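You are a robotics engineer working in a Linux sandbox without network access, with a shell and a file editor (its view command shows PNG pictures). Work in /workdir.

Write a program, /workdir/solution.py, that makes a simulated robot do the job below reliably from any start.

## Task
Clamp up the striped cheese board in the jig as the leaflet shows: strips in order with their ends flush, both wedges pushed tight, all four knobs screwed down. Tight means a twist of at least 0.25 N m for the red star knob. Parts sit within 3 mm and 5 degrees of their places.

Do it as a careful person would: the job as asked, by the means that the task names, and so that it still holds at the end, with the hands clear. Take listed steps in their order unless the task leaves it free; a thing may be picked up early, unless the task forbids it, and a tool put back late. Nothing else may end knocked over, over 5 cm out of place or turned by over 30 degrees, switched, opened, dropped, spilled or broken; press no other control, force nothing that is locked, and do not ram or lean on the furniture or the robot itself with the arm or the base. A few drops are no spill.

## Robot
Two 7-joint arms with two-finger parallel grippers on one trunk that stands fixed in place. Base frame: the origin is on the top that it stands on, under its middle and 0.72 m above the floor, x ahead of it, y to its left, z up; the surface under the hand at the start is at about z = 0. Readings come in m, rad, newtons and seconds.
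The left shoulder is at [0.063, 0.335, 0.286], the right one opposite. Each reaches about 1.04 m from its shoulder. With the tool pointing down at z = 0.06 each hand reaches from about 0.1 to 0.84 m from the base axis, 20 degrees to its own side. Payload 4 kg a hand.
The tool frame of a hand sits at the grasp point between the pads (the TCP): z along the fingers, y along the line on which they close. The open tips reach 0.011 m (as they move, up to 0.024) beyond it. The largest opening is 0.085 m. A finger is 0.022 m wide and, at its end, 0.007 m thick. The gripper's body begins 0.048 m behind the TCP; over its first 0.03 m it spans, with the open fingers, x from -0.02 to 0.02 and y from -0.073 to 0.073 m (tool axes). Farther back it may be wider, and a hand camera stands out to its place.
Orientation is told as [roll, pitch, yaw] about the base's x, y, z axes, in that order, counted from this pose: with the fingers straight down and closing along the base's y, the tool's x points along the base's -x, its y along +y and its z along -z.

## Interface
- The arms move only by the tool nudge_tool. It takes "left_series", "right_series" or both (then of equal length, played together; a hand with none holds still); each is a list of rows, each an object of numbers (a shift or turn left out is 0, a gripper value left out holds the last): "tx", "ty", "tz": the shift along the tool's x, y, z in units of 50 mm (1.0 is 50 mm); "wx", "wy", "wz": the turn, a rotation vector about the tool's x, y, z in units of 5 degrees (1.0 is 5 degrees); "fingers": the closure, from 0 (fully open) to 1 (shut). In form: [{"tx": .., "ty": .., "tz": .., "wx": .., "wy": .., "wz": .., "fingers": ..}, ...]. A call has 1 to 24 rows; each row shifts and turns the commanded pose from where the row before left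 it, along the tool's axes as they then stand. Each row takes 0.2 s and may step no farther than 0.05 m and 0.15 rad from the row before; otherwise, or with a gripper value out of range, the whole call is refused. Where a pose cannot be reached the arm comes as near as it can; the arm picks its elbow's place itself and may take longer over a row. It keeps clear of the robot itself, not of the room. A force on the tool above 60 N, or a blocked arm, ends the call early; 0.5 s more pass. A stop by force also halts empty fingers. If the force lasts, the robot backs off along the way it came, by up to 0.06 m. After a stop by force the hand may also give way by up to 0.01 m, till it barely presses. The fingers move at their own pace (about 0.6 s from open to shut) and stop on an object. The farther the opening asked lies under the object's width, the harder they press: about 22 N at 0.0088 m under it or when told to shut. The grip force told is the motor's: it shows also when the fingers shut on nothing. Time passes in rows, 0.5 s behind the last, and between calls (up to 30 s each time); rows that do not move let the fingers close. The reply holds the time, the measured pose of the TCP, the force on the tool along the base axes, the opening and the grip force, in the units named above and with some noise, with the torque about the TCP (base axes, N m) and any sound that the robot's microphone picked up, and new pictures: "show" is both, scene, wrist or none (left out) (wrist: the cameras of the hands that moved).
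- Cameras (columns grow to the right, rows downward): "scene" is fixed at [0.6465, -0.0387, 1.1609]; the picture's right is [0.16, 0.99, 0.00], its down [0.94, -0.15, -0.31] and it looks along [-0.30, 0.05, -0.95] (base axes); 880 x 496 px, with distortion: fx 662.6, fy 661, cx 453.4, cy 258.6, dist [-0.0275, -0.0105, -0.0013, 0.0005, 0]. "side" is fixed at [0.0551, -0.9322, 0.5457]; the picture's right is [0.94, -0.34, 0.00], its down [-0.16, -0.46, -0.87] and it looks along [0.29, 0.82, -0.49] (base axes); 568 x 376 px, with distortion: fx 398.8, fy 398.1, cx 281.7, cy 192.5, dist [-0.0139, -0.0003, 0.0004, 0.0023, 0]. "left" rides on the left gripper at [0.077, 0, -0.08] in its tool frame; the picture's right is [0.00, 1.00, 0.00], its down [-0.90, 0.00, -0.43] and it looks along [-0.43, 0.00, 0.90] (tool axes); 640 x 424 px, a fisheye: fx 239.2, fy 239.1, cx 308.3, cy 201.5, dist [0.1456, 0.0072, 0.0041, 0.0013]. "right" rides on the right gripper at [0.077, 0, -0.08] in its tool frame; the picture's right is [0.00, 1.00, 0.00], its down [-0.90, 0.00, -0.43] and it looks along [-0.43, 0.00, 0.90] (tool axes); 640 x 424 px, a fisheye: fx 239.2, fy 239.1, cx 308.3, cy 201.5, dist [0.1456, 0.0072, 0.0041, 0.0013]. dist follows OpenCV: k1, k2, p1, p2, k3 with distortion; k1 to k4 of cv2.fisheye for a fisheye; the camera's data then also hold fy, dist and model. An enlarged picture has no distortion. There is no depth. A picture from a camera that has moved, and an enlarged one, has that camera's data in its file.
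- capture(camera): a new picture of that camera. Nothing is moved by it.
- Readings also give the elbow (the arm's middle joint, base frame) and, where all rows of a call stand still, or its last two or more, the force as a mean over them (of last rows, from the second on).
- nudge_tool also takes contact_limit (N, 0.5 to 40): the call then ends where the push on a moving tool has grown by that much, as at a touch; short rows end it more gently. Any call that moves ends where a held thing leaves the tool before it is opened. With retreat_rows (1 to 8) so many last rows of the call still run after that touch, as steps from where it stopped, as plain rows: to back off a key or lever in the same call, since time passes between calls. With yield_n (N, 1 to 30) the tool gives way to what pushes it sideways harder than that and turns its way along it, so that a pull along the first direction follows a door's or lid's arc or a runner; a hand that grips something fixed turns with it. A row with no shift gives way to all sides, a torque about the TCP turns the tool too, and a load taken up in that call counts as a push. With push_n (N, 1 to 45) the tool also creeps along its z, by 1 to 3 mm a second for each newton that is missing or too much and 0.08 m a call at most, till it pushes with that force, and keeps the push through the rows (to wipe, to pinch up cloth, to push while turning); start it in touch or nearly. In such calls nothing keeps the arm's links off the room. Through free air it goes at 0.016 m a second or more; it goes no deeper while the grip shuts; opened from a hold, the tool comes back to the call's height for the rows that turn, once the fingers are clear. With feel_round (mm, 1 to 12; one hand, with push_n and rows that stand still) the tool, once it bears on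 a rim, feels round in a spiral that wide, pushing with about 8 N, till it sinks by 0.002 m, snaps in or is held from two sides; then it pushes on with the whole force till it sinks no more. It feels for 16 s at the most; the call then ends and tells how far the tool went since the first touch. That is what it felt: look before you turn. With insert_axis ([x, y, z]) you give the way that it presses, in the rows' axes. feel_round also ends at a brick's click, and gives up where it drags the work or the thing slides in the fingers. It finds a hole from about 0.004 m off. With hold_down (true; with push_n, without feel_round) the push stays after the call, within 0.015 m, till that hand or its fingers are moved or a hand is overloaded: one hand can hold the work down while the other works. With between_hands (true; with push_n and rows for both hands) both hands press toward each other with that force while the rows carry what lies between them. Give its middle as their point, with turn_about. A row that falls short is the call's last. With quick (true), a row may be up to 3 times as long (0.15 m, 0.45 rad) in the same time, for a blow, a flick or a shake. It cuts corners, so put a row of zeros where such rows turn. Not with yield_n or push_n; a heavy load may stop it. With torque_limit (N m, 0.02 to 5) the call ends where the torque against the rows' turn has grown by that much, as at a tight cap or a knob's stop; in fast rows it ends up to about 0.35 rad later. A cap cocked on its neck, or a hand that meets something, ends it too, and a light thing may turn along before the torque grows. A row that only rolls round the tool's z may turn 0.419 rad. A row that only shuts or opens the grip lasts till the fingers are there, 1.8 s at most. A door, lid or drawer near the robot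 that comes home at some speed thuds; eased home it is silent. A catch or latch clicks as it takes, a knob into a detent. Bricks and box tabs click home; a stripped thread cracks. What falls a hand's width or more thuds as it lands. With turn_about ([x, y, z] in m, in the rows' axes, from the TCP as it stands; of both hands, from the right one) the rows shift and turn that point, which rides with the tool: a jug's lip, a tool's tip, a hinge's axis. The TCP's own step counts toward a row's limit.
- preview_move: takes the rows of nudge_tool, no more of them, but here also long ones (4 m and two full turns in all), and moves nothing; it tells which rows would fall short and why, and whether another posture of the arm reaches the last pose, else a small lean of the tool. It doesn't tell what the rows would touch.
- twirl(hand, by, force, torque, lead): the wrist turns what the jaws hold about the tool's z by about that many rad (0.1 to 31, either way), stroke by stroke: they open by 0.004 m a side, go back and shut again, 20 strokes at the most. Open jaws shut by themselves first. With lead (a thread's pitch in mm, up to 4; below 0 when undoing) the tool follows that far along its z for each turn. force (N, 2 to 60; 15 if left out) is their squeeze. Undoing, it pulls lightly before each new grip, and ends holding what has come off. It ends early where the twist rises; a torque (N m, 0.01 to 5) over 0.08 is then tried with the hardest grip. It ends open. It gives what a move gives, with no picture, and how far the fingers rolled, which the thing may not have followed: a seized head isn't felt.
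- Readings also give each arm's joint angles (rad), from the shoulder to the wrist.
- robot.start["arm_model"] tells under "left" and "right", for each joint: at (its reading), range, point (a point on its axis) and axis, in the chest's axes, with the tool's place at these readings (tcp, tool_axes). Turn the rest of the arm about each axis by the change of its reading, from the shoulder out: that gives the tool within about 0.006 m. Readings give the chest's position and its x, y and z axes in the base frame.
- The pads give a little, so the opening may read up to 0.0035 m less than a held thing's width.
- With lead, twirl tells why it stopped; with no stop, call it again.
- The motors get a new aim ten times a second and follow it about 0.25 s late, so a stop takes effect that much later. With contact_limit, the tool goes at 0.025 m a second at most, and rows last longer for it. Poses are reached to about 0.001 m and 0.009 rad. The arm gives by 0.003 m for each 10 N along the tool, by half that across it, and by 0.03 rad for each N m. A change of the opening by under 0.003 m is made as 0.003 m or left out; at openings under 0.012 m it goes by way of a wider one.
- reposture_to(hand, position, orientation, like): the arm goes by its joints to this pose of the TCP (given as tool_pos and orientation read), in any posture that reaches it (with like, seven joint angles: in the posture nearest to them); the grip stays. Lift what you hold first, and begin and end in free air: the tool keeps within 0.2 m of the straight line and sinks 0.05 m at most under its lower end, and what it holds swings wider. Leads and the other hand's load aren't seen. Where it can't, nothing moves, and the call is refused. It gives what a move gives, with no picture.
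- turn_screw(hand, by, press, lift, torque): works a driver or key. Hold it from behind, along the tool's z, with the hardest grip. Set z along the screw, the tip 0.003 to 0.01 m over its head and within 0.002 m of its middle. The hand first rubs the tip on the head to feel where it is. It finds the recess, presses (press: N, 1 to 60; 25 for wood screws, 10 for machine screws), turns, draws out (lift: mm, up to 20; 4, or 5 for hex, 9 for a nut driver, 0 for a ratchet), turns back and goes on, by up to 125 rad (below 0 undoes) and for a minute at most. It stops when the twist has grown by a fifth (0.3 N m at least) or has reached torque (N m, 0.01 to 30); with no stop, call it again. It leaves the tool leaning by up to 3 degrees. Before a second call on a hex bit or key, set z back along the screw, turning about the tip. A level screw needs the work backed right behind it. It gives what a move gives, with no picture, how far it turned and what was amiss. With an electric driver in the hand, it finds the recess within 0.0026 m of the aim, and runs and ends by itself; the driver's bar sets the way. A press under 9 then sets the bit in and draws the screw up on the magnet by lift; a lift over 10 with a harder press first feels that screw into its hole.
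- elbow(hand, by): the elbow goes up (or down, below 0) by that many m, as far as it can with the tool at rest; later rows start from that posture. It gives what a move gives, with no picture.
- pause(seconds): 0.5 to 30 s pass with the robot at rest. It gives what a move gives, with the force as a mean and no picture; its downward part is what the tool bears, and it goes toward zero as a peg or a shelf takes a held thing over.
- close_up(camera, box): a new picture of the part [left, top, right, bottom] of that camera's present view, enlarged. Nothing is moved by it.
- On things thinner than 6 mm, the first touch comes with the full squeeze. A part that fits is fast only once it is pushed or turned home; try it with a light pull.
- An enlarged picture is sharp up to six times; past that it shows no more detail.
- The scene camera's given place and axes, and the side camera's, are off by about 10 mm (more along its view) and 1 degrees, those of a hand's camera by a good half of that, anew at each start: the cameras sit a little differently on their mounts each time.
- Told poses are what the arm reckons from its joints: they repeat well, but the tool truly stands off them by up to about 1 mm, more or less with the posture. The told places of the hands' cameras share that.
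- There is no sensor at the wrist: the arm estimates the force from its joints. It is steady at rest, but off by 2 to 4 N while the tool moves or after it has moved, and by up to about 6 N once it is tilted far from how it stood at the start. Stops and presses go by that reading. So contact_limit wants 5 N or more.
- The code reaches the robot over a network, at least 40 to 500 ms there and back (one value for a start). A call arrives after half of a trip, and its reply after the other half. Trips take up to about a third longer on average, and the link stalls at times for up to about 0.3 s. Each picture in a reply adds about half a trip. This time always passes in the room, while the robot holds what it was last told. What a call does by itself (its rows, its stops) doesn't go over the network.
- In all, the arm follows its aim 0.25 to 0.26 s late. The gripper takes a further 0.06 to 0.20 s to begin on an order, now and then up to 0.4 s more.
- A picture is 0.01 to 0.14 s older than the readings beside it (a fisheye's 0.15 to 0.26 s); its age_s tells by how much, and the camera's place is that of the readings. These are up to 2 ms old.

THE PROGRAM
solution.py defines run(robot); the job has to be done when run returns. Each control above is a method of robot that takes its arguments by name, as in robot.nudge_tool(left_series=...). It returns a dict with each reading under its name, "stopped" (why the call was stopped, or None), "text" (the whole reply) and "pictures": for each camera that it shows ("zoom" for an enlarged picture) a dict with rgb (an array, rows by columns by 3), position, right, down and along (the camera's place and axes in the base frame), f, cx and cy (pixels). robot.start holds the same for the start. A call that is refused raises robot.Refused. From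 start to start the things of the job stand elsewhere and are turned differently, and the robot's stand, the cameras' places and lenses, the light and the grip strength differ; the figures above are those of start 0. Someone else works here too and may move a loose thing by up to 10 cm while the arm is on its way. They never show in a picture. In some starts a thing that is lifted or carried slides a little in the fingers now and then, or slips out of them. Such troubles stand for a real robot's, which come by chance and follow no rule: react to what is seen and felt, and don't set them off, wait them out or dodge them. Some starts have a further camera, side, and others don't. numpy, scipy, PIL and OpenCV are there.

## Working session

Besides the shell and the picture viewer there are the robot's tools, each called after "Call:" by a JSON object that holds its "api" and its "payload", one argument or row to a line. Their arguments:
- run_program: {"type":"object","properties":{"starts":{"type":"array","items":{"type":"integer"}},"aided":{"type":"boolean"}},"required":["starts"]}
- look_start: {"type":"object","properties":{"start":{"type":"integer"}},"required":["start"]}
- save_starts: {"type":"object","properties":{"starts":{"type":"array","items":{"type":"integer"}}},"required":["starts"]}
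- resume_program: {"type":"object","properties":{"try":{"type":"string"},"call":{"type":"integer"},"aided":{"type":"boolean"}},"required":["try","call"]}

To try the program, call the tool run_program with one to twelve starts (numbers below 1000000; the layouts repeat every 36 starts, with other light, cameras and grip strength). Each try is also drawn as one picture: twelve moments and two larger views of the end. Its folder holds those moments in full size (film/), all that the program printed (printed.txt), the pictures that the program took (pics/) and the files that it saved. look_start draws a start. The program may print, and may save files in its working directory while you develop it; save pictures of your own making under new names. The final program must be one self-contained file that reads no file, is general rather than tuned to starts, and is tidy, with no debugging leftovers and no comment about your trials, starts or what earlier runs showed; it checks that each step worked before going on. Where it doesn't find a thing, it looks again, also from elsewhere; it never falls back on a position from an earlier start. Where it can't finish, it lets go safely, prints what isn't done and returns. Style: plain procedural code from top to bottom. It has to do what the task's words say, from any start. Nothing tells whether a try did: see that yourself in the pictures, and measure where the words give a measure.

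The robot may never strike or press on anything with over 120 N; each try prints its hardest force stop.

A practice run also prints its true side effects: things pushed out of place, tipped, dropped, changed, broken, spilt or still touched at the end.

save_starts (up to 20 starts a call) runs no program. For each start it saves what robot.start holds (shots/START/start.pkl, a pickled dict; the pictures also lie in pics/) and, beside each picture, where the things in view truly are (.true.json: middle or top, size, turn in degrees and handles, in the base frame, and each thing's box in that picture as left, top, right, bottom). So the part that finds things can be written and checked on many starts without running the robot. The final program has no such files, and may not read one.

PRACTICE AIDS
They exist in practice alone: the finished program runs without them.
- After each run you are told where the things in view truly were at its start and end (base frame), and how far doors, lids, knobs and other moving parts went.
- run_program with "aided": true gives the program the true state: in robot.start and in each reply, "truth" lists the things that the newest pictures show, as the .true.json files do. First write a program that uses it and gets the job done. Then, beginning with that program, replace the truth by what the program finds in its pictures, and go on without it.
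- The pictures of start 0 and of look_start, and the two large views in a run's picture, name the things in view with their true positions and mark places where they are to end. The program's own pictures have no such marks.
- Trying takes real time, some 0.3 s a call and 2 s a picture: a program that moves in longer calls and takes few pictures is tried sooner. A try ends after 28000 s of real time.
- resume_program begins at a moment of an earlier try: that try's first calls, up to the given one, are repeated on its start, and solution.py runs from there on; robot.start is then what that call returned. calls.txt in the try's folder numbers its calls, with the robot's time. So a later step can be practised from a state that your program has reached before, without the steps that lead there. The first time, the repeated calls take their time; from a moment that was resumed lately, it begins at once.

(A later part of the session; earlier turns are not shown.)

View /workdir/v/a.png

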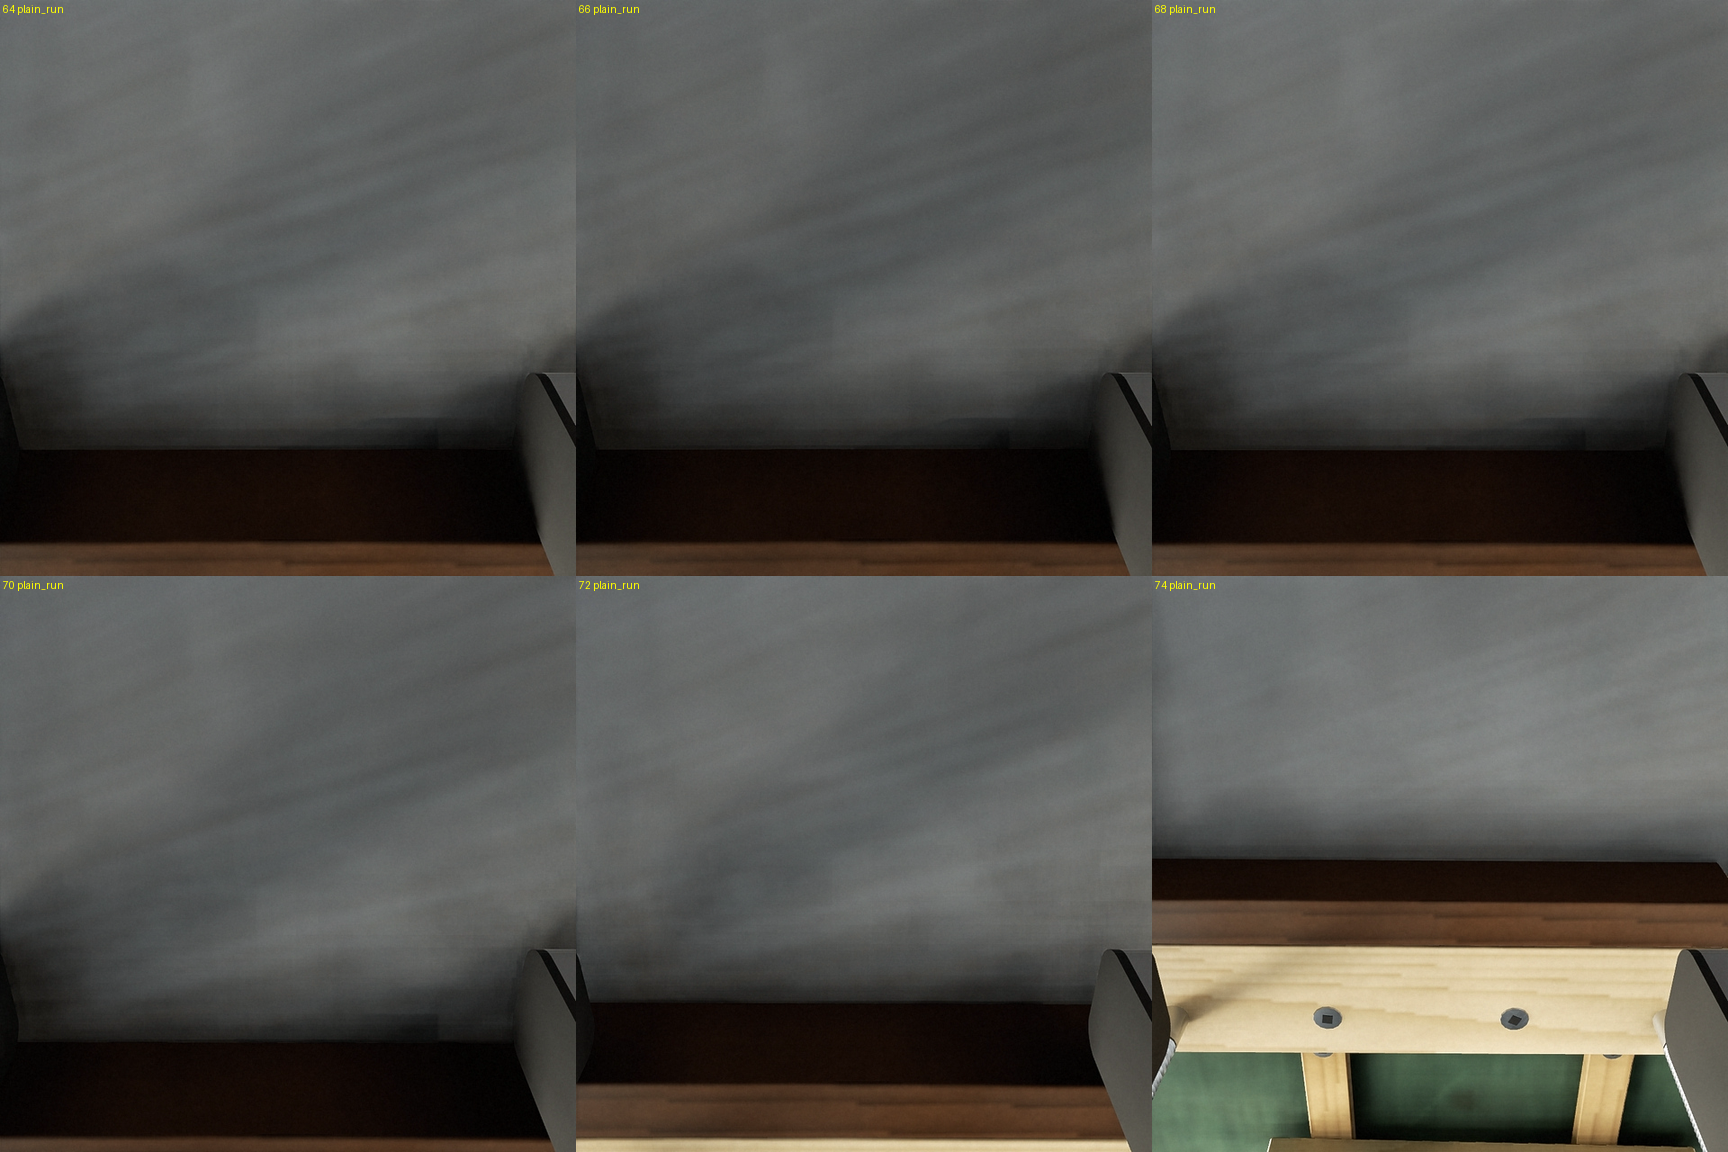

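```bash
cd /workdir && wc -l src/*.py && cat src/a_motion.py src/b_camera.py
```

```text
  199 src/a_motion.py
   74 src/b_camera.py
   87 src/c_fit.py
   64 src/d_jig.py
  149 src/f_find.py
  156 src/g_space.py
   94 src/h_survey.py
  382 src/i_grasp.py
  196 src/j_lay.py
   45 src/m_run.py
   60 src/z_dev.py
 1506 total
"""Clamp up the striped cheese board in its jig, as the leaflet shows.

The hand cameras are calibrated on the jig, the loose parts are found by colour and outline, and every
part is looked at before it is taken, in the hand, and where it has been put.
"""
from itertools import product
from types import SimpleNamespace

import cv2
import numpy as np
from scipy.optimize import least_squares
from scipy.spatial.transform import Rotation

PI = np.pi
DOWN = np.diag([-1.0, 1.0, -1.0])
SHOULDER = {"left": np.array([0.063, 0.335, 0.286]), "right": np.array([0.063, -0.335, 0.286])}
OTHER = {"left": "right", "right": "left"}
SIDE = {"left": 1.0, "right": -1.0}
WRIST, HOVER = 0.3095, 0.08

# The jig, in its own frame: x along the strips toward the end stop, y toward the fence.
FLOOR, TOP, FENCE, STOP = 0.018, 0.036, 0.1122, 0.0803
PEG_X, PEG_Y = 0.024, -0.1035
STUD_X, STUD_Y, STUD_TOP = 0.066, 0.136, 0.076
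TAPER = np.arctan(0.0045 / 0.05)

# The low rails that are screwed down beside it: x, y and length.
RAILS = [(x, y, length) for x in (-0.065, 0.035) for y, length in ((0.3135, 0.277), (-0.325, 0.304))]

# From the fence outward.
ORDER = ["walnut", "maple", "padauk", "maple", "walnut", "cherry", "walnut", "maple", "padauk", "maple", "walnut", "bar"]

# For each kind of part: colour, length, width, height and how many there are.
KINDS = {
    "caul": ("pale", 0.296, 0.022, 0.024, 2), "maple": ("pale", 0.160, 0.016, 0.019, 4),
    "walnut": ("walnut", 0.160, 0.014, 0.019, 4), "padauk": ("red", 0.160, 0.012, 0.019, 2),
    "cherry": ("cherry", 0.160, 0.030, 0.019, 1), "bar": ("blue", 0.160, 0.018, 0.018, 1),
    "wedge": ("yellow", 0.050, 0.021, 0.032, 2), "knob": ("red", 0.038, 0.0365, 0.022, 4),
}

# For each colour: brightness, red over green, green over blue (logarithms, after white balance).
COLOURS = {
    "mat": [(3.0, -0.2, 0.12), (3.6, -0.27, 0.17), (4.5, -0.23, 0.19), (5.3, -0.15, 0.15)],
    "grey": [(5.35, 0.0, 0.0), (5.55, -0.06, -0.1)],
    "pale": [(4.2, 0.09, 0.16), (5.1, 0.09, 0.2), (5.4, 0.05, 0.14), (5.57, 0.02, 0.02)],
    "pine": [(4.4, 0.3, 0.54), (4.75, 0.25, 0.44), (5.0, 0.19, 0.38), (5.2, 0.15, 0.34), (5.5, 0.09, 0.27)],
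    "walnut": [(3.9, 0.36, 0.33), (4.7, 0.33, 0.31), (5.25, 0.22, 0.25), (5.5, 0.22, 0.3)],
    "red": [(4.1, 1.1, 0.33), (4.7, 0.85, 0.3), (5.0, 0.68, 0.3), (5.3, 0.4, 0.25)],
    "cherry": [(4.5, 0.5, 0.71), (5.1, 0.34, 0.62), (5.3, 0.22, 0.55)],
    "yellow": [(4.0, 0.2, 1.0), (4.65, 0.21, 1.1), (5.1, 0.12, 0.88), (5.3, 0.04, 0.65)],
    "blue": [(4.4, -0.47, -0.42), (5.1, -0.42, -0.27)],
}
HUE = {name: i for i, name in enumerate(COLOURS)}

# Parts of a hand camera's view: ahead of the fingers, round them, and from the picture's top down to them.
AHEAD, CLOSE, WIDE = (143, 0, 473, 210), (158, 30, 458, 330), (138, 0, 478, 340)

# What the program knows at the moment.
W = SimpleNamespace()


def log(*words): pass  # DEV


# ---------------------------------------------------------------- poses: [x, y, z, yaw, pitch, roll]


def turn(vector):
    return Rotation.from_rotvec(vector).as_matrix()


def wrap(angle, period=2 * PI):
    return (angle + period / 2) % period - period / 2


def frame(pose):
    """Axes of a thing."""
    (cy, cp, cr), (sy, sp, sr) = np.cos(pose[3:]), np.sin(pose[3:])
    return np.array([[cy * cp, cy * sp * sr - sy * cr, cy * sp * cr + sy * sr],
                     [sy * cp, sy * sp * sr + cy * cr, sy * sp * cr - cy * sr], [-sp, cp * sr, cp * cr]])


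def axes(pose):
    """Axes of a tool, which points down at zero pitch and roll."""
    return frame(pose) @ DOWN


def pose_from(position, matrix):
    return np.r_[position, np.arctan2(matrix[1, 0], matrix[0, 0]), -np.arcsin(np.clip(matrix[2, 0], -1, 1)),
                 np.arctan2(matrix[2, 1], matrix[2, 2])]


def placed(pose, points):
    return pose[:3] + np.asarray(points) @ frame(pose).T


def chain(pose, inner):
    """A pose that is given in the frame of another, in the base frame."""
    return pose_from(placed(pose, inner[:3]), frame(pose) @ frame(inner))


def within(pose, outer):
    """A pose in the frame of another."""
    return pose_from((pose[:3] - outer[:3]) @ frame(outer), frame(outer).T @ frame(pose))


def undo(pose):
    return within(np.zeros(6), pose)


def raised(pose, by):
    return pose + [0, 0, by, 0, 0, 0]


def bearing(hand, point):
    return np.arctan2(point[1] - SHOULDER[hand][1], point[0] - SHOULDER[hand][0])


def wrist(pose):
    return pose[:3] + WRIST * frame(pose)[:, 2]


def wound(pose, middle):
    """The same pose, with the one of its equal yaws that lies nearest to middle."""
    return np.r_[pose[:3], middle + wrap(pose[3] - middle), pose[4:]]


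def for_arm(hand, pose):
    """The same pose, with its yaw within the travel of the arm's last joint."""
    return wound(pose, bearing(hand, wrist(pose)) - PI)


def strain(hand, pose):
    """How near the arm is to its limits at a pose: 0 at ease, endless out of reach."""
    span = np.linalg.norm(wrist(pose) - SHOULDER[hand])
    twist = abs(pose[3] + PI - bearing(hand, wrist(pose)))
    if not 0.25 < span < 0.722 or twist > 3.0:
        return np.inf
    return 3 * max(0, twist - 2.4) + 40 * max(0, 0.275 - span, span - 0.70)


# ---------------------------------------------------------------- moving


def call(name, **arguments):
    W.read = getattr(W.robot, name)(**arguments)
    note(name, arguments)  # DEV
    return W.read


def measured(hand):
    return wound(np.r_[W.read[hand + "_tool_pos"], W.read[hand + "_orientation"][::-1]], W.aim[hand][3])


def opening_of(hand):
    return W.read[hand + "_gripper_width"]


def between(start, end, step, angle):
    change = end - start
    count = int(max(1, np.ceil(np.linalg.norm(change[:3]) / step), np.ceil(np.abs(change[3:]).sum() / angle)))
    return start + change * np.arange(1, count + 1)[:, None] / count


def move(hand, *poses, opening=None, step=0.048, settle=0, **options):
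    """Go through the poses; False where the arm was stopped or fell short."""
    rows, last = [], W.aim[hand]
    for pose in poses:
        for point in between(last, pose, step, 0.145):
            shift = axes(last).T @ (point[:3] - last[:3]) / 0.05
            twist = Rotation.from_matrix(axes(last).T @ axes(point)).as_rotvec() / np.radians(5)
            rows.append(dict(zip(("tx", "ty", "tz", "wx", "wy", "wz"), np.r_[shift, twist].tolist())))
            last = point
    rows += [{} for _ in range(settle if rows else 1)]
    if opening is not None:
        rows[0]["fingers"] = float(np.clip(1 - opening / 0.085, 0, 1))
    stopped = False
    for first in range(0, len(rows), 24):
        stopped = stopped or call("nudge_tool", **{hand + "_series": rows[first:first + 24]}, **options)["stopped"]
    W.aim[hand] = last
    error = np.abs(measured(hand) - last)
    if stopped or error[:3].max() > 0.01 or error[3:].max() > 0.06:
        if not options: log('move ended', hand, stopped, last, measured(hand), W.read[hand + '_joint angles'])  # DEV
        W.aim[hand] = measured(hand)
        return False
    return True


def rest_pose(hand):
    heading = 0.7 * SIDE[hand]
    return np.r_[SHOULDER[hand][:2] + 0.36 * np.array([np.cos(heading), np.sin(heading)]), 0.33, heading - PI, 0, 0]


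def straighten(hand):
    """Take up the plain elbow-up posture at the place of rest."""
    pose = rest_pose(hand)
    call("reposture_to", hand=hand, position=pose[:3].tolist(), orientation=[0.0, 0.0, float(wrap(pose[3]))],
         like=[-0.7, 0.2, 0.0, 1.6, 0.0, 1.35, 0.0])
    W.aim[hand] = pose


# ---------------------------------------------------------------- pictures


def camera(view, mount=None):
    """Place and axes of the camera that took a view, with its mount's error taken out."""
    if mount is None:
        mount = W.mount[view.hand]
    if view.known[0] is not mount:
        view.known = mount, (view.place + view.axes @ mount[:3], view.axes @ turn(mount[3:]))
    return view.known[1]


def project(view, points, mount=None):
    place, directions = camera(view, mount)
    local = (points - place) @ directions
    return view.middle + view.focal * local[..., :2] / np.maximum(local[..., 2:], 1e-3)


def sample(image, pixels):
    flat = pixels.reshape(len(pixels), -1, 2).astype(np.float32)
    return cv2.remap(image, flat, None, cv2.INTER_LINEAR).reshape(pixels.shape[:-1] + image.shape[2:])


def grid(low, high, cell, height):
    x, y = np.meshgrid(np.arange(low[0], high[0], cell), np.arange(low[1], high[1], cell), indexing="ij")
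    return np.stack([x, y, np.full_like(x, height)], -1)


def make_view(hand, picture, pose, opening):
    """A picture with its camera's data, its tones for finding edges, and a mask that leaves out the fingers."""
    left, _, right = np.linalg.svd(np.c_[picture["right"], picture["down"], picture["along"]])
    view = SimpleNamespace(hand=hand, place=np.array(picture["position"]), axes=left @ right, focal=picture["f"],
                           middle=np.array([picture["cx"], picture["cy"]]), rgb=picture["rgb"], known=(None, None))
    logs = np.log(cv2.GaussianBlur(view.rgb.astype(np.float32), (0, 0), 0.7) + 25)
    view.tones = logs @ np.float32([[0.4, 1.5, 0.0], [0.4, -1.5, -1.0], [0.2, 0.0, 1.0]])
    view.clear = np.ones(view.rgb.shape[:2], np.float32)
    half = opening / 2
    levels = [(0.026, half - 0.001, half + 0.011), (-0.02, half - 0.001, half + 0.026), (-0.05, 0, 0.07)]
    for side in (-1, 1):
        finger = np.array([[x, side * y, z] for z, *span in levels for y in span for x in (-0.014, 0.014)])
        cv2.fillConvexPoly(view.clear, cv2.convexHull(np.int32(project(view, pose[:3] + finger @ axes(pose).T))), 0)
    return view


def snap(hand, box=CLOSE):
    picture = W.robot.close_up(camera=hand, box=list(box))["pictures"]["zoom"]
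    keep(hand, picture, box)  # DEV
    return make_view(hand, picture, measured(hand), opening_of(hand))


def hues(view, points):
    """How far each point's colour agrees with each of the known colours; all zero where it is not in sight."""
    pixels = project(view, points)
    logs = np.log(sample(view.rgb, pixels) / W.white[view.hand] + 8, dtype=np.float32)
    light, red, green = logs.mean(-1), logs[..., 0] - logs[..., 1], logs[..., 1] - logs[..., 2]
    shares = []
    for table in COLOURS.values():
        levels, reds, greens = np.transpose(table)
        a, b = np.interp(light, levels, reds), np.interp(light, levels, greens)
        shares.append(1 / (1 + ((red - a) ** 2 + (green - b) ** 2) / (0.07 + 0.1 * np.hypot(a, b)) ** 2) ** 3)
    shares = np.stack(shares, -1)
    return np.float32(shares / shares.sum(-1, keepdims=True) * (sample(view.clear, pixels) > 0.99)[..., None])


def fused_hues(views, points):
    """The colours at these points over several views, the steepest counting most."""
    total = 0
    for view in views:
        sight = camera(view)[0] - points
        steep = sight[..., 2] / np.linalg.norm(sight, axis=-1)
        total = total + hues(view, points) * np.float32(np.clip(steep - 0.6, 0, 1) ** 2)[..., None]
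    return total / np.maximum(total.sum(-1, keepdims=True), 1e-4)
```

```bash
cd /workdir && cat src/i_grasp.py
```

```text
# ---------------------------------------------------------------- choosing a hold


def level(part):
    """A part's pose as the closing jaws will set it."""
    return np.r_[part.pose[:5], 0]


def turns(part):
    """The turns about the upright that leave a part the same."""
    count = {"wedge": 1, "knob": 5}.get(part.kind, 2)
    return [np.r_[0, 0, 0, 2 * PI * k / count, 0, 0] for k in range(count)]


def grip_width(part, hold):
    """What the jaws span with this hold."""
    if part.kind == "wedge" and abs(np.sin(hold[3])) > 0.7:
        return part.size[0]
    return 0.0185 if part.kind == "wedge" and not part.on_side else part.size[1]


def holds(part):
    """Ways to take a part, the best first: a cost, the hand's pose in the part's frame, and the opening."""
    offsets = {"knob": [0], "wedge": [0], "caul": [-0.04, -0.055, -0.07, -0.09]}.get(
        part.kind, [0, -0.015, 0.015, -0.03, 0.03, -0.045, 0.045, -0.058, 0.058, -0.07, 0.07])
    yaws = np.arange(0, 2 * PI - 0.1, {"knob": PI / 5, "wedge": PI / 2}.get(part.kind, PI))
    deepest = min({"knob": 0.0145, "caul": 0.014, "bar": 0.009}.get(part.kind, 0.0112), part.size[2] - 0.005)
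    ways = []
    for offset, yaw, pitch, depth in product(offsets, yaws, (0, 0.15, -0.15, 0.3, -0.3, 0.45, -0.45, 0.6), (deepest, 0.006)):
        spin = np.r_[0, 0, 0, yaw, 0, 0]
        width = grip_width(part, spin)
        above = part.size[2] / 2 - depth + tip_length(width) * np.cos(pitch) + 0.011 * abs(np.sin(pitch))
        hold = chain(spin, np.r_[offset + tip_length(width) * np.sin(pitch), 0, above, 0, pitch, 0])
        cost = 25 * abs(offset - offsets[0]) + 6 * abs(pitch) + 500 * (deepest - depth)
        ways += [(cost + 50 * (0.016 - spare), hold, width + spare) for spare in (0.016, 0.011, 0.007, 0.004)]
    return sorted(ways, key=lambda way: way[0])


def room_for(hand, pose, opening, points):
    """What it costs the hand to come down to a pose and go up again: endless where it cannot."""
    cost = max(strain(hand, pose), strain(hand, raised(pose, HOVER)))
    if cost == np.inf:
        return cost
    tipped = np.abs(pose[4:]).max()
    boxes, points = hand_boxes(opening), near(points, pose, 0.14 + 0.3 * tipped)
    gap = 0.006
    for by in (0, 0.02, 0.045) if tipped > 0.1 else (0,):
        gap = min(gap, clearance(raised(pose, by), boxes, points))
        if gap < 0.0007:
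            return np.inf
    if clearance(raised(pose, HOVER), boxes, points) < 0.008:
        return np.inf
    failures = sum(arm == hand and np.all(np.abs(pose - other) < [0.012, 0.012, 0.02, 0.2, 0.1, 0.1]) for arm, other in W.failed)
    return cost + 1.5e5 * (0.006 - gap) ** 2 + 3 * failures


def landing(hand, part, hold, goal, points):
    """The cost of setting a part down at a goal in the jig with this hold, and the part's best pose there."""
    if (part.kind == "knob" and abs(hold[4]) > 0.08) or grip_width(part, hold) > 0.04:
        return np.inf, None
    ways = []
    for place in (chain(goal, spin) for spin in turns(part)):
        pose = for_arm(hand, chain(chain(W.jig["left"], place), hold))
        twist = abs(pose[3] + PI - bearing(hand, pose))
        ways.append((room_for(hand, pose, grip_width(part, hold) + 0.004, points) + 0.15 * twist, place))
    return min(ways, key=lambda way: way[0])


def choose(parts, goal, best=np.inf):
    """The easiest way under a cost, or None, to take one of the parts so that it can go to the goal, if one is given."""
    points, plan, landings = obstacles(), None, {hand: {} for hand in OTHER}
    at_jig = near(points, W.jig["left"], 0.42)
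    for part in parts:
        around = near(points, part.pose, 0.42)
        for (cost, hold, opening), hand in product(holds(part), OTHER):
            total = cost + np.linalg.norm(part.pose[:2] - SHOULDER[hand][:2]) + 3 * part.on_side
            key, known = tuple(hold.round(3)), landings[hand]
            if total + known.get(key, min([1.5, *known.values()]) if known else 0) >= best - 0.3:
                continue
            total += room_for(hand, for_arm(hand, chain(level(part), hold)), opening, around)
            if total < best and goal is not None:
                if key not in known:
                    known[key] = landing(hand, part, hold, goal, at_jig)[0]
                total += known[key]
            if total < best:
                best, plan = total, (hand, part, hold, opening)
    if plan: log('plan', plan[0], plan[1].kind, plan[1].pose, 'hold', plan[2], plan[3], 'cost %.2f' % best, goal is not None)  # DEV
    return plan


# ---------------------------------------------------------------- taking and letting go


def drop_from(things, part):
    things[:] = [other for other in things if other is not part]


def look_at(part, view):
    """Renew a loose part's pose from a close view; False where it is not there."""
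    seen = refine(part.kind, part.pose * [1, 1, 1, 1, 1, 0], [view])
    log('look', part.kind, (seen.pose - part.pose) * 1000, seen.on_side, '%.2f' % seen.score)  # DEV
    if seen.score < 0.33:
        return False
    if part.kind != "caul":
        part.size, part.on_side = seen.size, seen.on_side
    part.pose = seen.pose
    part.pose = fit([view], part_edges(part), settled(part), [0.0015, 0.0015, 1e-5, 0.02, 1e-5, 1e-5])[0]
    log('settled', (part.pose - seen.pose) * 1000, part.pose * 1000)  # DEV
    return True


def holding(hand):
    """Whether the hand still has its part; forgets the part where it has not."""
    part = W.held[hand]
    if part and opening_of(hand) < min(part.size[1], 0.012) - 0.004:
        log('LOST', part.kind, measured(hand))  # DEV
        W.held[hand], W.stale = None, True
    return W.held[hand] is not None


def release(hand, spare=0.005):
    part = W.held[hand]
    part.pose = chain(measured(hand), part.grip)
    move(hand, opening=opening_of(hand) + spare)
    W.held[hand] = None
    return part


def touch_down(hand, pose, limit=6):
    """Lower the hand to a pose, slowly for the last part; False where it met something on the way."""
    return move(hand, pose, step=0.004, contact_limit=limit)


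def pick(hand, part, hold, opening):
    """Look at a part from above, take it and lift it."""
    pose = for_arm(hand, chain(level(part), hold))
    if not travel(hand, raised(pose, HOVER), opening=opening, settle=1):
        W.failed.append((hand, pose))
        rest(hand)
        return False
    was_on_side = part.on_side
    if not look_at(part, snap(hand)):
        W.stale = True
        return False
    planned, pose = pose, wound(chain(level(part), hold), pose[3])
    if (part.on_side != was_on_side or np.abs(pose - planned)[:3].max() > 0.012 or abs(pose[3] - planned[3]) > 0.3
            or room_for(hand, pose, opening, obstacles()) == np.inf):
        return False
    if not (move(hand, raised(pose, 0.022)) and touch_down(hand, pose)):
        log('BLOCKED', measured(hand) - pose)  # DEV
        move(hand, raised(W.aim[hand], HOVER))
        W.failed.append((hand, pose))
        return False
    move(hand, opening=0.0)
    width = opening_of(hand)
    log('grip', part.kind, '%.1f' % (width * 1000), 'for %.1f' % (grip_width(part, hold) * 1000), W.read[hand + '_gripper_force'], (measured(hand) - pose) * 1000)  # DEV
    if abs(width + 0.0003 - grip_width(part, hold)) > (0.004 if part.kind in ("wedge", "knob") else 0.0016):
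        move(hand, opening=opening)
        move(hand, raised(pose, HOVER))
        if abs(width + 0.0003 - part.size[2]) < 0.0016 and part.size[0] > 0.1:
            part.size, part.on_side, part.felt = part.size[[0, 2, 1]], not part.on_side, True
        else:
            W.stale = True
        return False
    drop_from(W.parts, part)
    W.held[hand], part.grip = part, undo(hold)
    move(hand, raised(pose, HOVER))
    return holding(hand)


def slid_along(part, view):
    """How far a long part has slid along its length: where its top face ends, or where a caul's hole begins."""
    mark = STUD_Y - 0.0048 if part.kind == "caul" else part.size[0] / 2
    end = -np.sign(frame(part.grip)[0, 0])
    if placed(part.grip, [end * mark, 0, 0])[0] < -0.104:
        end = -end
    steps = np.arange(-0.024, 0.016, 0.0002)
    line = placed(part.grip, [[[end * (mark + step), aside, part.size[2] / 2] for step in steps] for aside in (-0.002, -0.001, 0, 0.001, 0.002)])
    tones = sample(view.tones, np.clip(project(view, line), 0, len(view.tones) - 1)).mean(0)
    contrast = np.linalg.norm(tones[6:] - tones[:-6], axis=1)
    first = np.argmax(contrast > max(0.1, 0.35 * contrast.max()))
    log('slid', (steps[3 + first + np.argmax(contrast[first:first + 8])] * 1000).round(1), contrast.max(), contrast[:max(first - 5, 1)].max())  # DEV
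    return end * steps[3 + first + np.argmax(contrast[first:first + 8])] if contrast.max() > 0.1 else 0.0


def look_in_hand(hand):
    """Measure how the part sits in the fingers; gives the view, or None where the part is not to be made out."""
    part, view, pose = W.held[hand], snap(hand, WIDE), measured(hand)
    own = SimpleNamespace(**vars(view))
    own.place, own.axes, own.known = (view.place - pose[:3]) @ frame(pose), frame(pose).T @ view.axes, (None, None)
    guess, spread = part.grip, [0.003, 0.001, 0.0006, 0.07 if part.kind == "wedge" else 0.15, 0.01, 0.005]
    if part.size[0] > 0.1:
        guess, spread = chain(guess, np.r_[slid_along(part, own), 0, 0, 0, 0, 0]), [0.0003, 0.001, 0.0006, 0.006, 0.008, 0.005]
    grip, quality, _ = fit([own], part_edges(part), guess, spread)
    loose, better, _ = fit([own], part_edges(part), guess, np.maximum(spread, [0.004, 0, 0.004, 0, 0.08, 0]))
    log('in hand', part.kind, (grip - part.grip) * 1000, '%.2f' % quality, (loose - part.grip) * 1000, '%.2f' % better)  # DEV
    if max(quality, better) < 0.33:
        return None
    part.grip = grip if quality > better - 0.08 else loose
    return view


def free_spot(hand):
    """A hand pose that puts the held part on bare mat, where the left hand can take it with ease."""
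    part, points = W.held[hand], np.r_[obstacles(), W.clutter]
    jig, tall, ways = W.jig["left"], points[points[:, 2] > 0.09], []
    for x, y, yaw in product(np.arange(0.17, 0.58, 0.02), jig[1] + np.arange(-0.46, 0.42, 0.02), np.arange(0, 2 * PI, PI / 4)):
        spot = np.r_[x, y, part.size[2] / 2, yaw, 0, 0]
        pose = for_arm(hand, chain(spot, undo(part.grip)))
        ease = abs(np.linalg.norm(spot[:2] - SHOULDER["left"][:2]) - 0.42)
        ways.append((strain(hand, pose) + 10 * max(0, ease - 0.12) + np.linalg.norm(pose[:2] - W.aim[hand][:2]), spot, pose))
    for cost, spot, pose in sorted(ways, key=lambda way: way[0]):
        ends = placed(spot, np.array([[-0.5], [0.5]]) * [part.size[0], 0, 0])
        if (cost < np.inf and ends[:, 0].min() > 0.11 and not len(near(tall, spot, 0.09))
                and box_gap(spot, part.size + [0.016, 0.036, 0.2], near(points, spot, 0.2)).min(initial=1) > 0
                and room_for(hand, pose, opening_of(hand) + 0.016, points) < 2):
            return pose
    return None


def set_aside(hand):
    """Put the held part down on the mat."""
    for _ in range(3):
        pose = free_spot(hand) if holding(hand) else None
        log('aside', hand, pose)  # DEV
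        if pose is None:
            break
        if travel(hand, raised(pose, HOVER)) and move(hand, raised(pose, 0.025)):
            touch_down(hand, raised(pose, -0.006))
            if holding(hand) and measured(hand)[2] < pose[2] + 0.008:
                W.parts.append(release(hand, 0.01))
                W.parts[-1].pose[4:] = 0
        W.clutter = np.r_[W.clutter, pose[None, :3] * [1, 1, 0]]
        move(hand, raised(W.aim[hand], HOVER))
    if holding(hand):
        raise RuntimeError("no free place on the bench")


def hand_over(giver):
    """Pass a part that was taken on its side to the other hand, which takes it upright."""
    taker, part = OTHER[giver], W.held[giver]
    meeting = np.r_[0.4, 0, 0.2, 0, 0, -SIDE[giver] * PI / 4]
    give = min((for_arm(giver, chain(chain(meeting, spin), undo(part.grip))) for spin in turns(part)), key=lambda pose: strain(giver, pose))
    if not (travel(giver, raised(give * [1, 1, 1, 1, 0, 0], 0)) and move(giver, give, settle=1) and look_in_hand(giver)):
        return giver
    middle = chain(measured(giver), part.grip)[:3]
    upright, size = np.r_[middle, 0, 0, SIDE[giver] * PI / 4], part.size[[0, 2, 1]]
    along = give[0] - middle[0]
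    offset = along - np.copysign(max(0.055, abs(along)), along)
    take = min((for_arm(taker, chain(upright, np.r_[offset, 0, size[2] / 2 - 0.011 + tip_length(size[1]), yaw, 0, 0])) for yaw in (0, PI)),
               key=lambda pose: strain(taker, pose))
    back = wound(chain(take, np.r_[0, 0, 0.07, 0, 0, 0]), take[3])
    if move(taker, back, opening=size[1] + 0.018) and touch_down(taker, take) and holding(giver):
        move(taker, opening=0.0)
        log('taken', opening_of(taker), W.read[taker + '_contact_force'])  # DEV
        if abs(opening_of(taker) - size[1]) < 0.003:
            release(giver, 0.02)
            part.size, part.on_side, part.grip = size, False, within(upright, take)
            W.held[taker], giver, taker = part, taker, giver
        else:
            move(taker, opening=size[1] + 0.018)
    move(taker, wound(chain(W.aim[taker], np.r_[0, 0, 0.08, 0, 0, 0]), W.aim[taker][3]))
    rest(taker)
    move(giver, W.aim[giver] * [1, 1, 1, 1, 0, 0])
    return giver


# ---------------------------------------------------------------- pushing with the fingertips


def plan_push(part, tip, way, opening, tilt=(0, 0)):
    """The cost, the hand and its first pose for a push along a way from a place of the tips, all in the jig's frame."""
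    jig, best = W.jig["left"], (np.inf, None, None)
    everything, others = (near(points, chain(jig, tip), 0.4) for points in (obstacles(), obstacles(part)))
    leans = [(0, 0)] + [(a * np.cos(b), a * np.sin(b)) for a in (0.12, 0.24, 0.36) for b in np.arange(8) * PI / 4]
    for lean, hand, flip in product(leans, OTHER, (0, PI)):
        upright = tip + [0, 0, tip_length(opening) + (0.011 + opening / 2) * np.hypot(*lean), flip, 0, 0]
        start = leaned(upright, tip[:3], np.add(lean, tilt))
        first, last = (for_arm(hand, chain(jig, start + np.r_[share * way, 0, 0, 0])) for share in (0, 1))
        cost = 12 * np.hypot(*lean) + 0.3 * abs(first[3] - W.aim[hand][3]) + 2 * np.linalg.norm(first[:3] - W.aim[hand][:3])
        if cost < best[0] - 0.5:
            cost += max(room_for(hand, first, opening, everything), room_for(hand, last, opening, others),
                        room_for(hand, (first + last) / 2, opening, others))
            best = min(best, (cost, hand, start), key=lambda plan: plan[0])
    return best


def push(part, tip, way, opening, limit, slow, tilt=(0, 0)):
    """Push a part until it bears with the limit, creeping beyond the distance slow; gives the hand and how far the tips came."""
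    cost, hand, start = plan_push(part, tip, way, opening, tilt)
    log('push', hand, start, 'cost %.2f' % cost)  # DEV
    if hand is None:
        return None, None
    first = for_arm(hand, chain(W.jig[hand], start))
    length = np.linalg.norm(way)
    heading = np.r_[frame(W.jig[hand]) @ way / length, 0, 0, 0]
    came = None
    if travel(hand, raised(first, 0.06), opening=opening) and move(hand, raised(first, 0.028)) and touch_down(hand, first):
        if move(hand, first + slow * heading, step=0.005, contact_limit=limit) and slow < length:
            move(hand, first + length * heading, step=0.0012, contact_limit=limit)
        came = (measured(hand) - first) @ heading
        log('pushed %.1f of %.1f' % (came * 1000, length * 1000), W.read[hand + '_contact_force'])  # DEV
        move(hand, W.aim[hand] - 0.004 * heading)
    else:
        W.failed.append((hand, first))
    move(hand, raised(W.aim[hand], HOVER + 0.02), settle=1)
    return hand, came


def slide_out(part):
    """Slide a part that the fingers cannot get at along its length, to where they can."""
    jig, home, others = W.jig["left"], part.pose, obstacles(part)
    others = others[others[:, 2] > home[2] - part.size[2] / 2 + 0.004]
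    for distance, end in product((0.03, 0.05, 0.07, 0.09), (-1, 1)):
        swept = chain(home, np.r_[end * (distance / 2 + 0.005), 0, 0, 0, 0, 0])
        part.pose = chain(home, np.r_[end * distance, 0, 0, 0, 0, 0])
        good = box_gap(swept, part.size + [distance, -0.003, 0.1], others).min() > 0 and choose([part], None, 4 + 3 * part.on_side)
        goal, part.pose = part.pose, home
        if not good:
            continue
        floor = max(0.008, home[2] - part.size[2] / 2 + 0.003)
        tips = [within(chain(home * [1, 1, 0, 1, 0, 0], np.r_[-end * (part.size[0] / 2 + 0.018), aside, floor, yaw, 0, 0]), jig)
                for aside in (0, -0.003, 0.003, -0.006, 0.006) for yaw in (0, PI / 2)]
        way = (goal[:3] - home[:3]) @ frame(jig) * [1, 1, 0] * (1 + 0.009 / distance)
        cost, tip = min(((plan_push(part, tip, way, 0.0)[0], tip) for tip in tips), key=lambda item: item[0])
        if cost < np.inf:
            if push(part, tip, way, 0.0, 8, np.linalg.norm(way))[1] is None:
                return False
            part.pose = goal
            return True
    return False


def fetch(kind, goal):
    """Get a part of this kind into a hand that can put it at the goal."""
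    for _ in range(12):
        if W.stale:
            survey()
        parts = [part for part in W.parts if part.kind == kind]
        upright = [part for part in parts if not part.on_side]
        plan = choose(upright, goal, 7) or choose(parts, None, 6)
        if plan is None and any(slide_out(part) for part in parts):
            continue
        plan = plan or choose(upright, goal) or choose(parts, None)
        if plan is None:
            W.stale = True
        elif pick(*plan):
            hand, part = plan[:2]
            if part.on_side and part.size[0] > 0.1:
                hand = hand_over(hand)
            if holding(hand) and not part.on_side and landing(hand, part, undo(part.grip), goal, obstacles())[0] < np.inf:
                return hand
            set_aside(hand)
    raise RuntimeError(f"no {kind} could be picked up")


def bring(kind, goal, height):
    """Fetch a part and hold it this high over its goal in the jig; gives the hand, its pose for the goal, and the jig as seen there."""
    for _ in range(5):
        hand = fetch(kind, goal)
        part = W.held[hand]
        place = landing(hand, part, undo(part.grip), goal, obstacles())[1]
        pose = for_arm(hand, chain(chain(W.jig[hand], place), undo(part.grip)))
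        arrived = travel(hand, raised(pose, height), settle=1)
        view = look_in_hand(hand) if holding(hand) and arrived else None
        if view and landing(hand, part, undo(part.grip), goal, obstacles())[0] < np.inf:
            jig = jig_in(view)
            return hand, wound(chain(chain(jig, place), undo(part.grip)), pose[3]), jig
        if holding(hand):
            W.failed.append((hand, pose))
        set_aside(hand)
    raise RuntimeError(f"no {kind} could be brought to the jig")


def jig_in(view):
    """The jig's pose as one close view shows it, which takes out what is left of the camera's error."""
    known = W.jig[view.hand]
    pose, quality, _ = fit([view], jig_edges(), known, [0.0012, 0.0012, 0.0004, 0.002, 0.0005, 0.0005])
    log('jig in view', (pose - known) * 1000, '%.2f' % quality)  # DEV
    return np.r_[pose[:2], 0, pose[3], 0, 0] if quality > 0.3 else known
```

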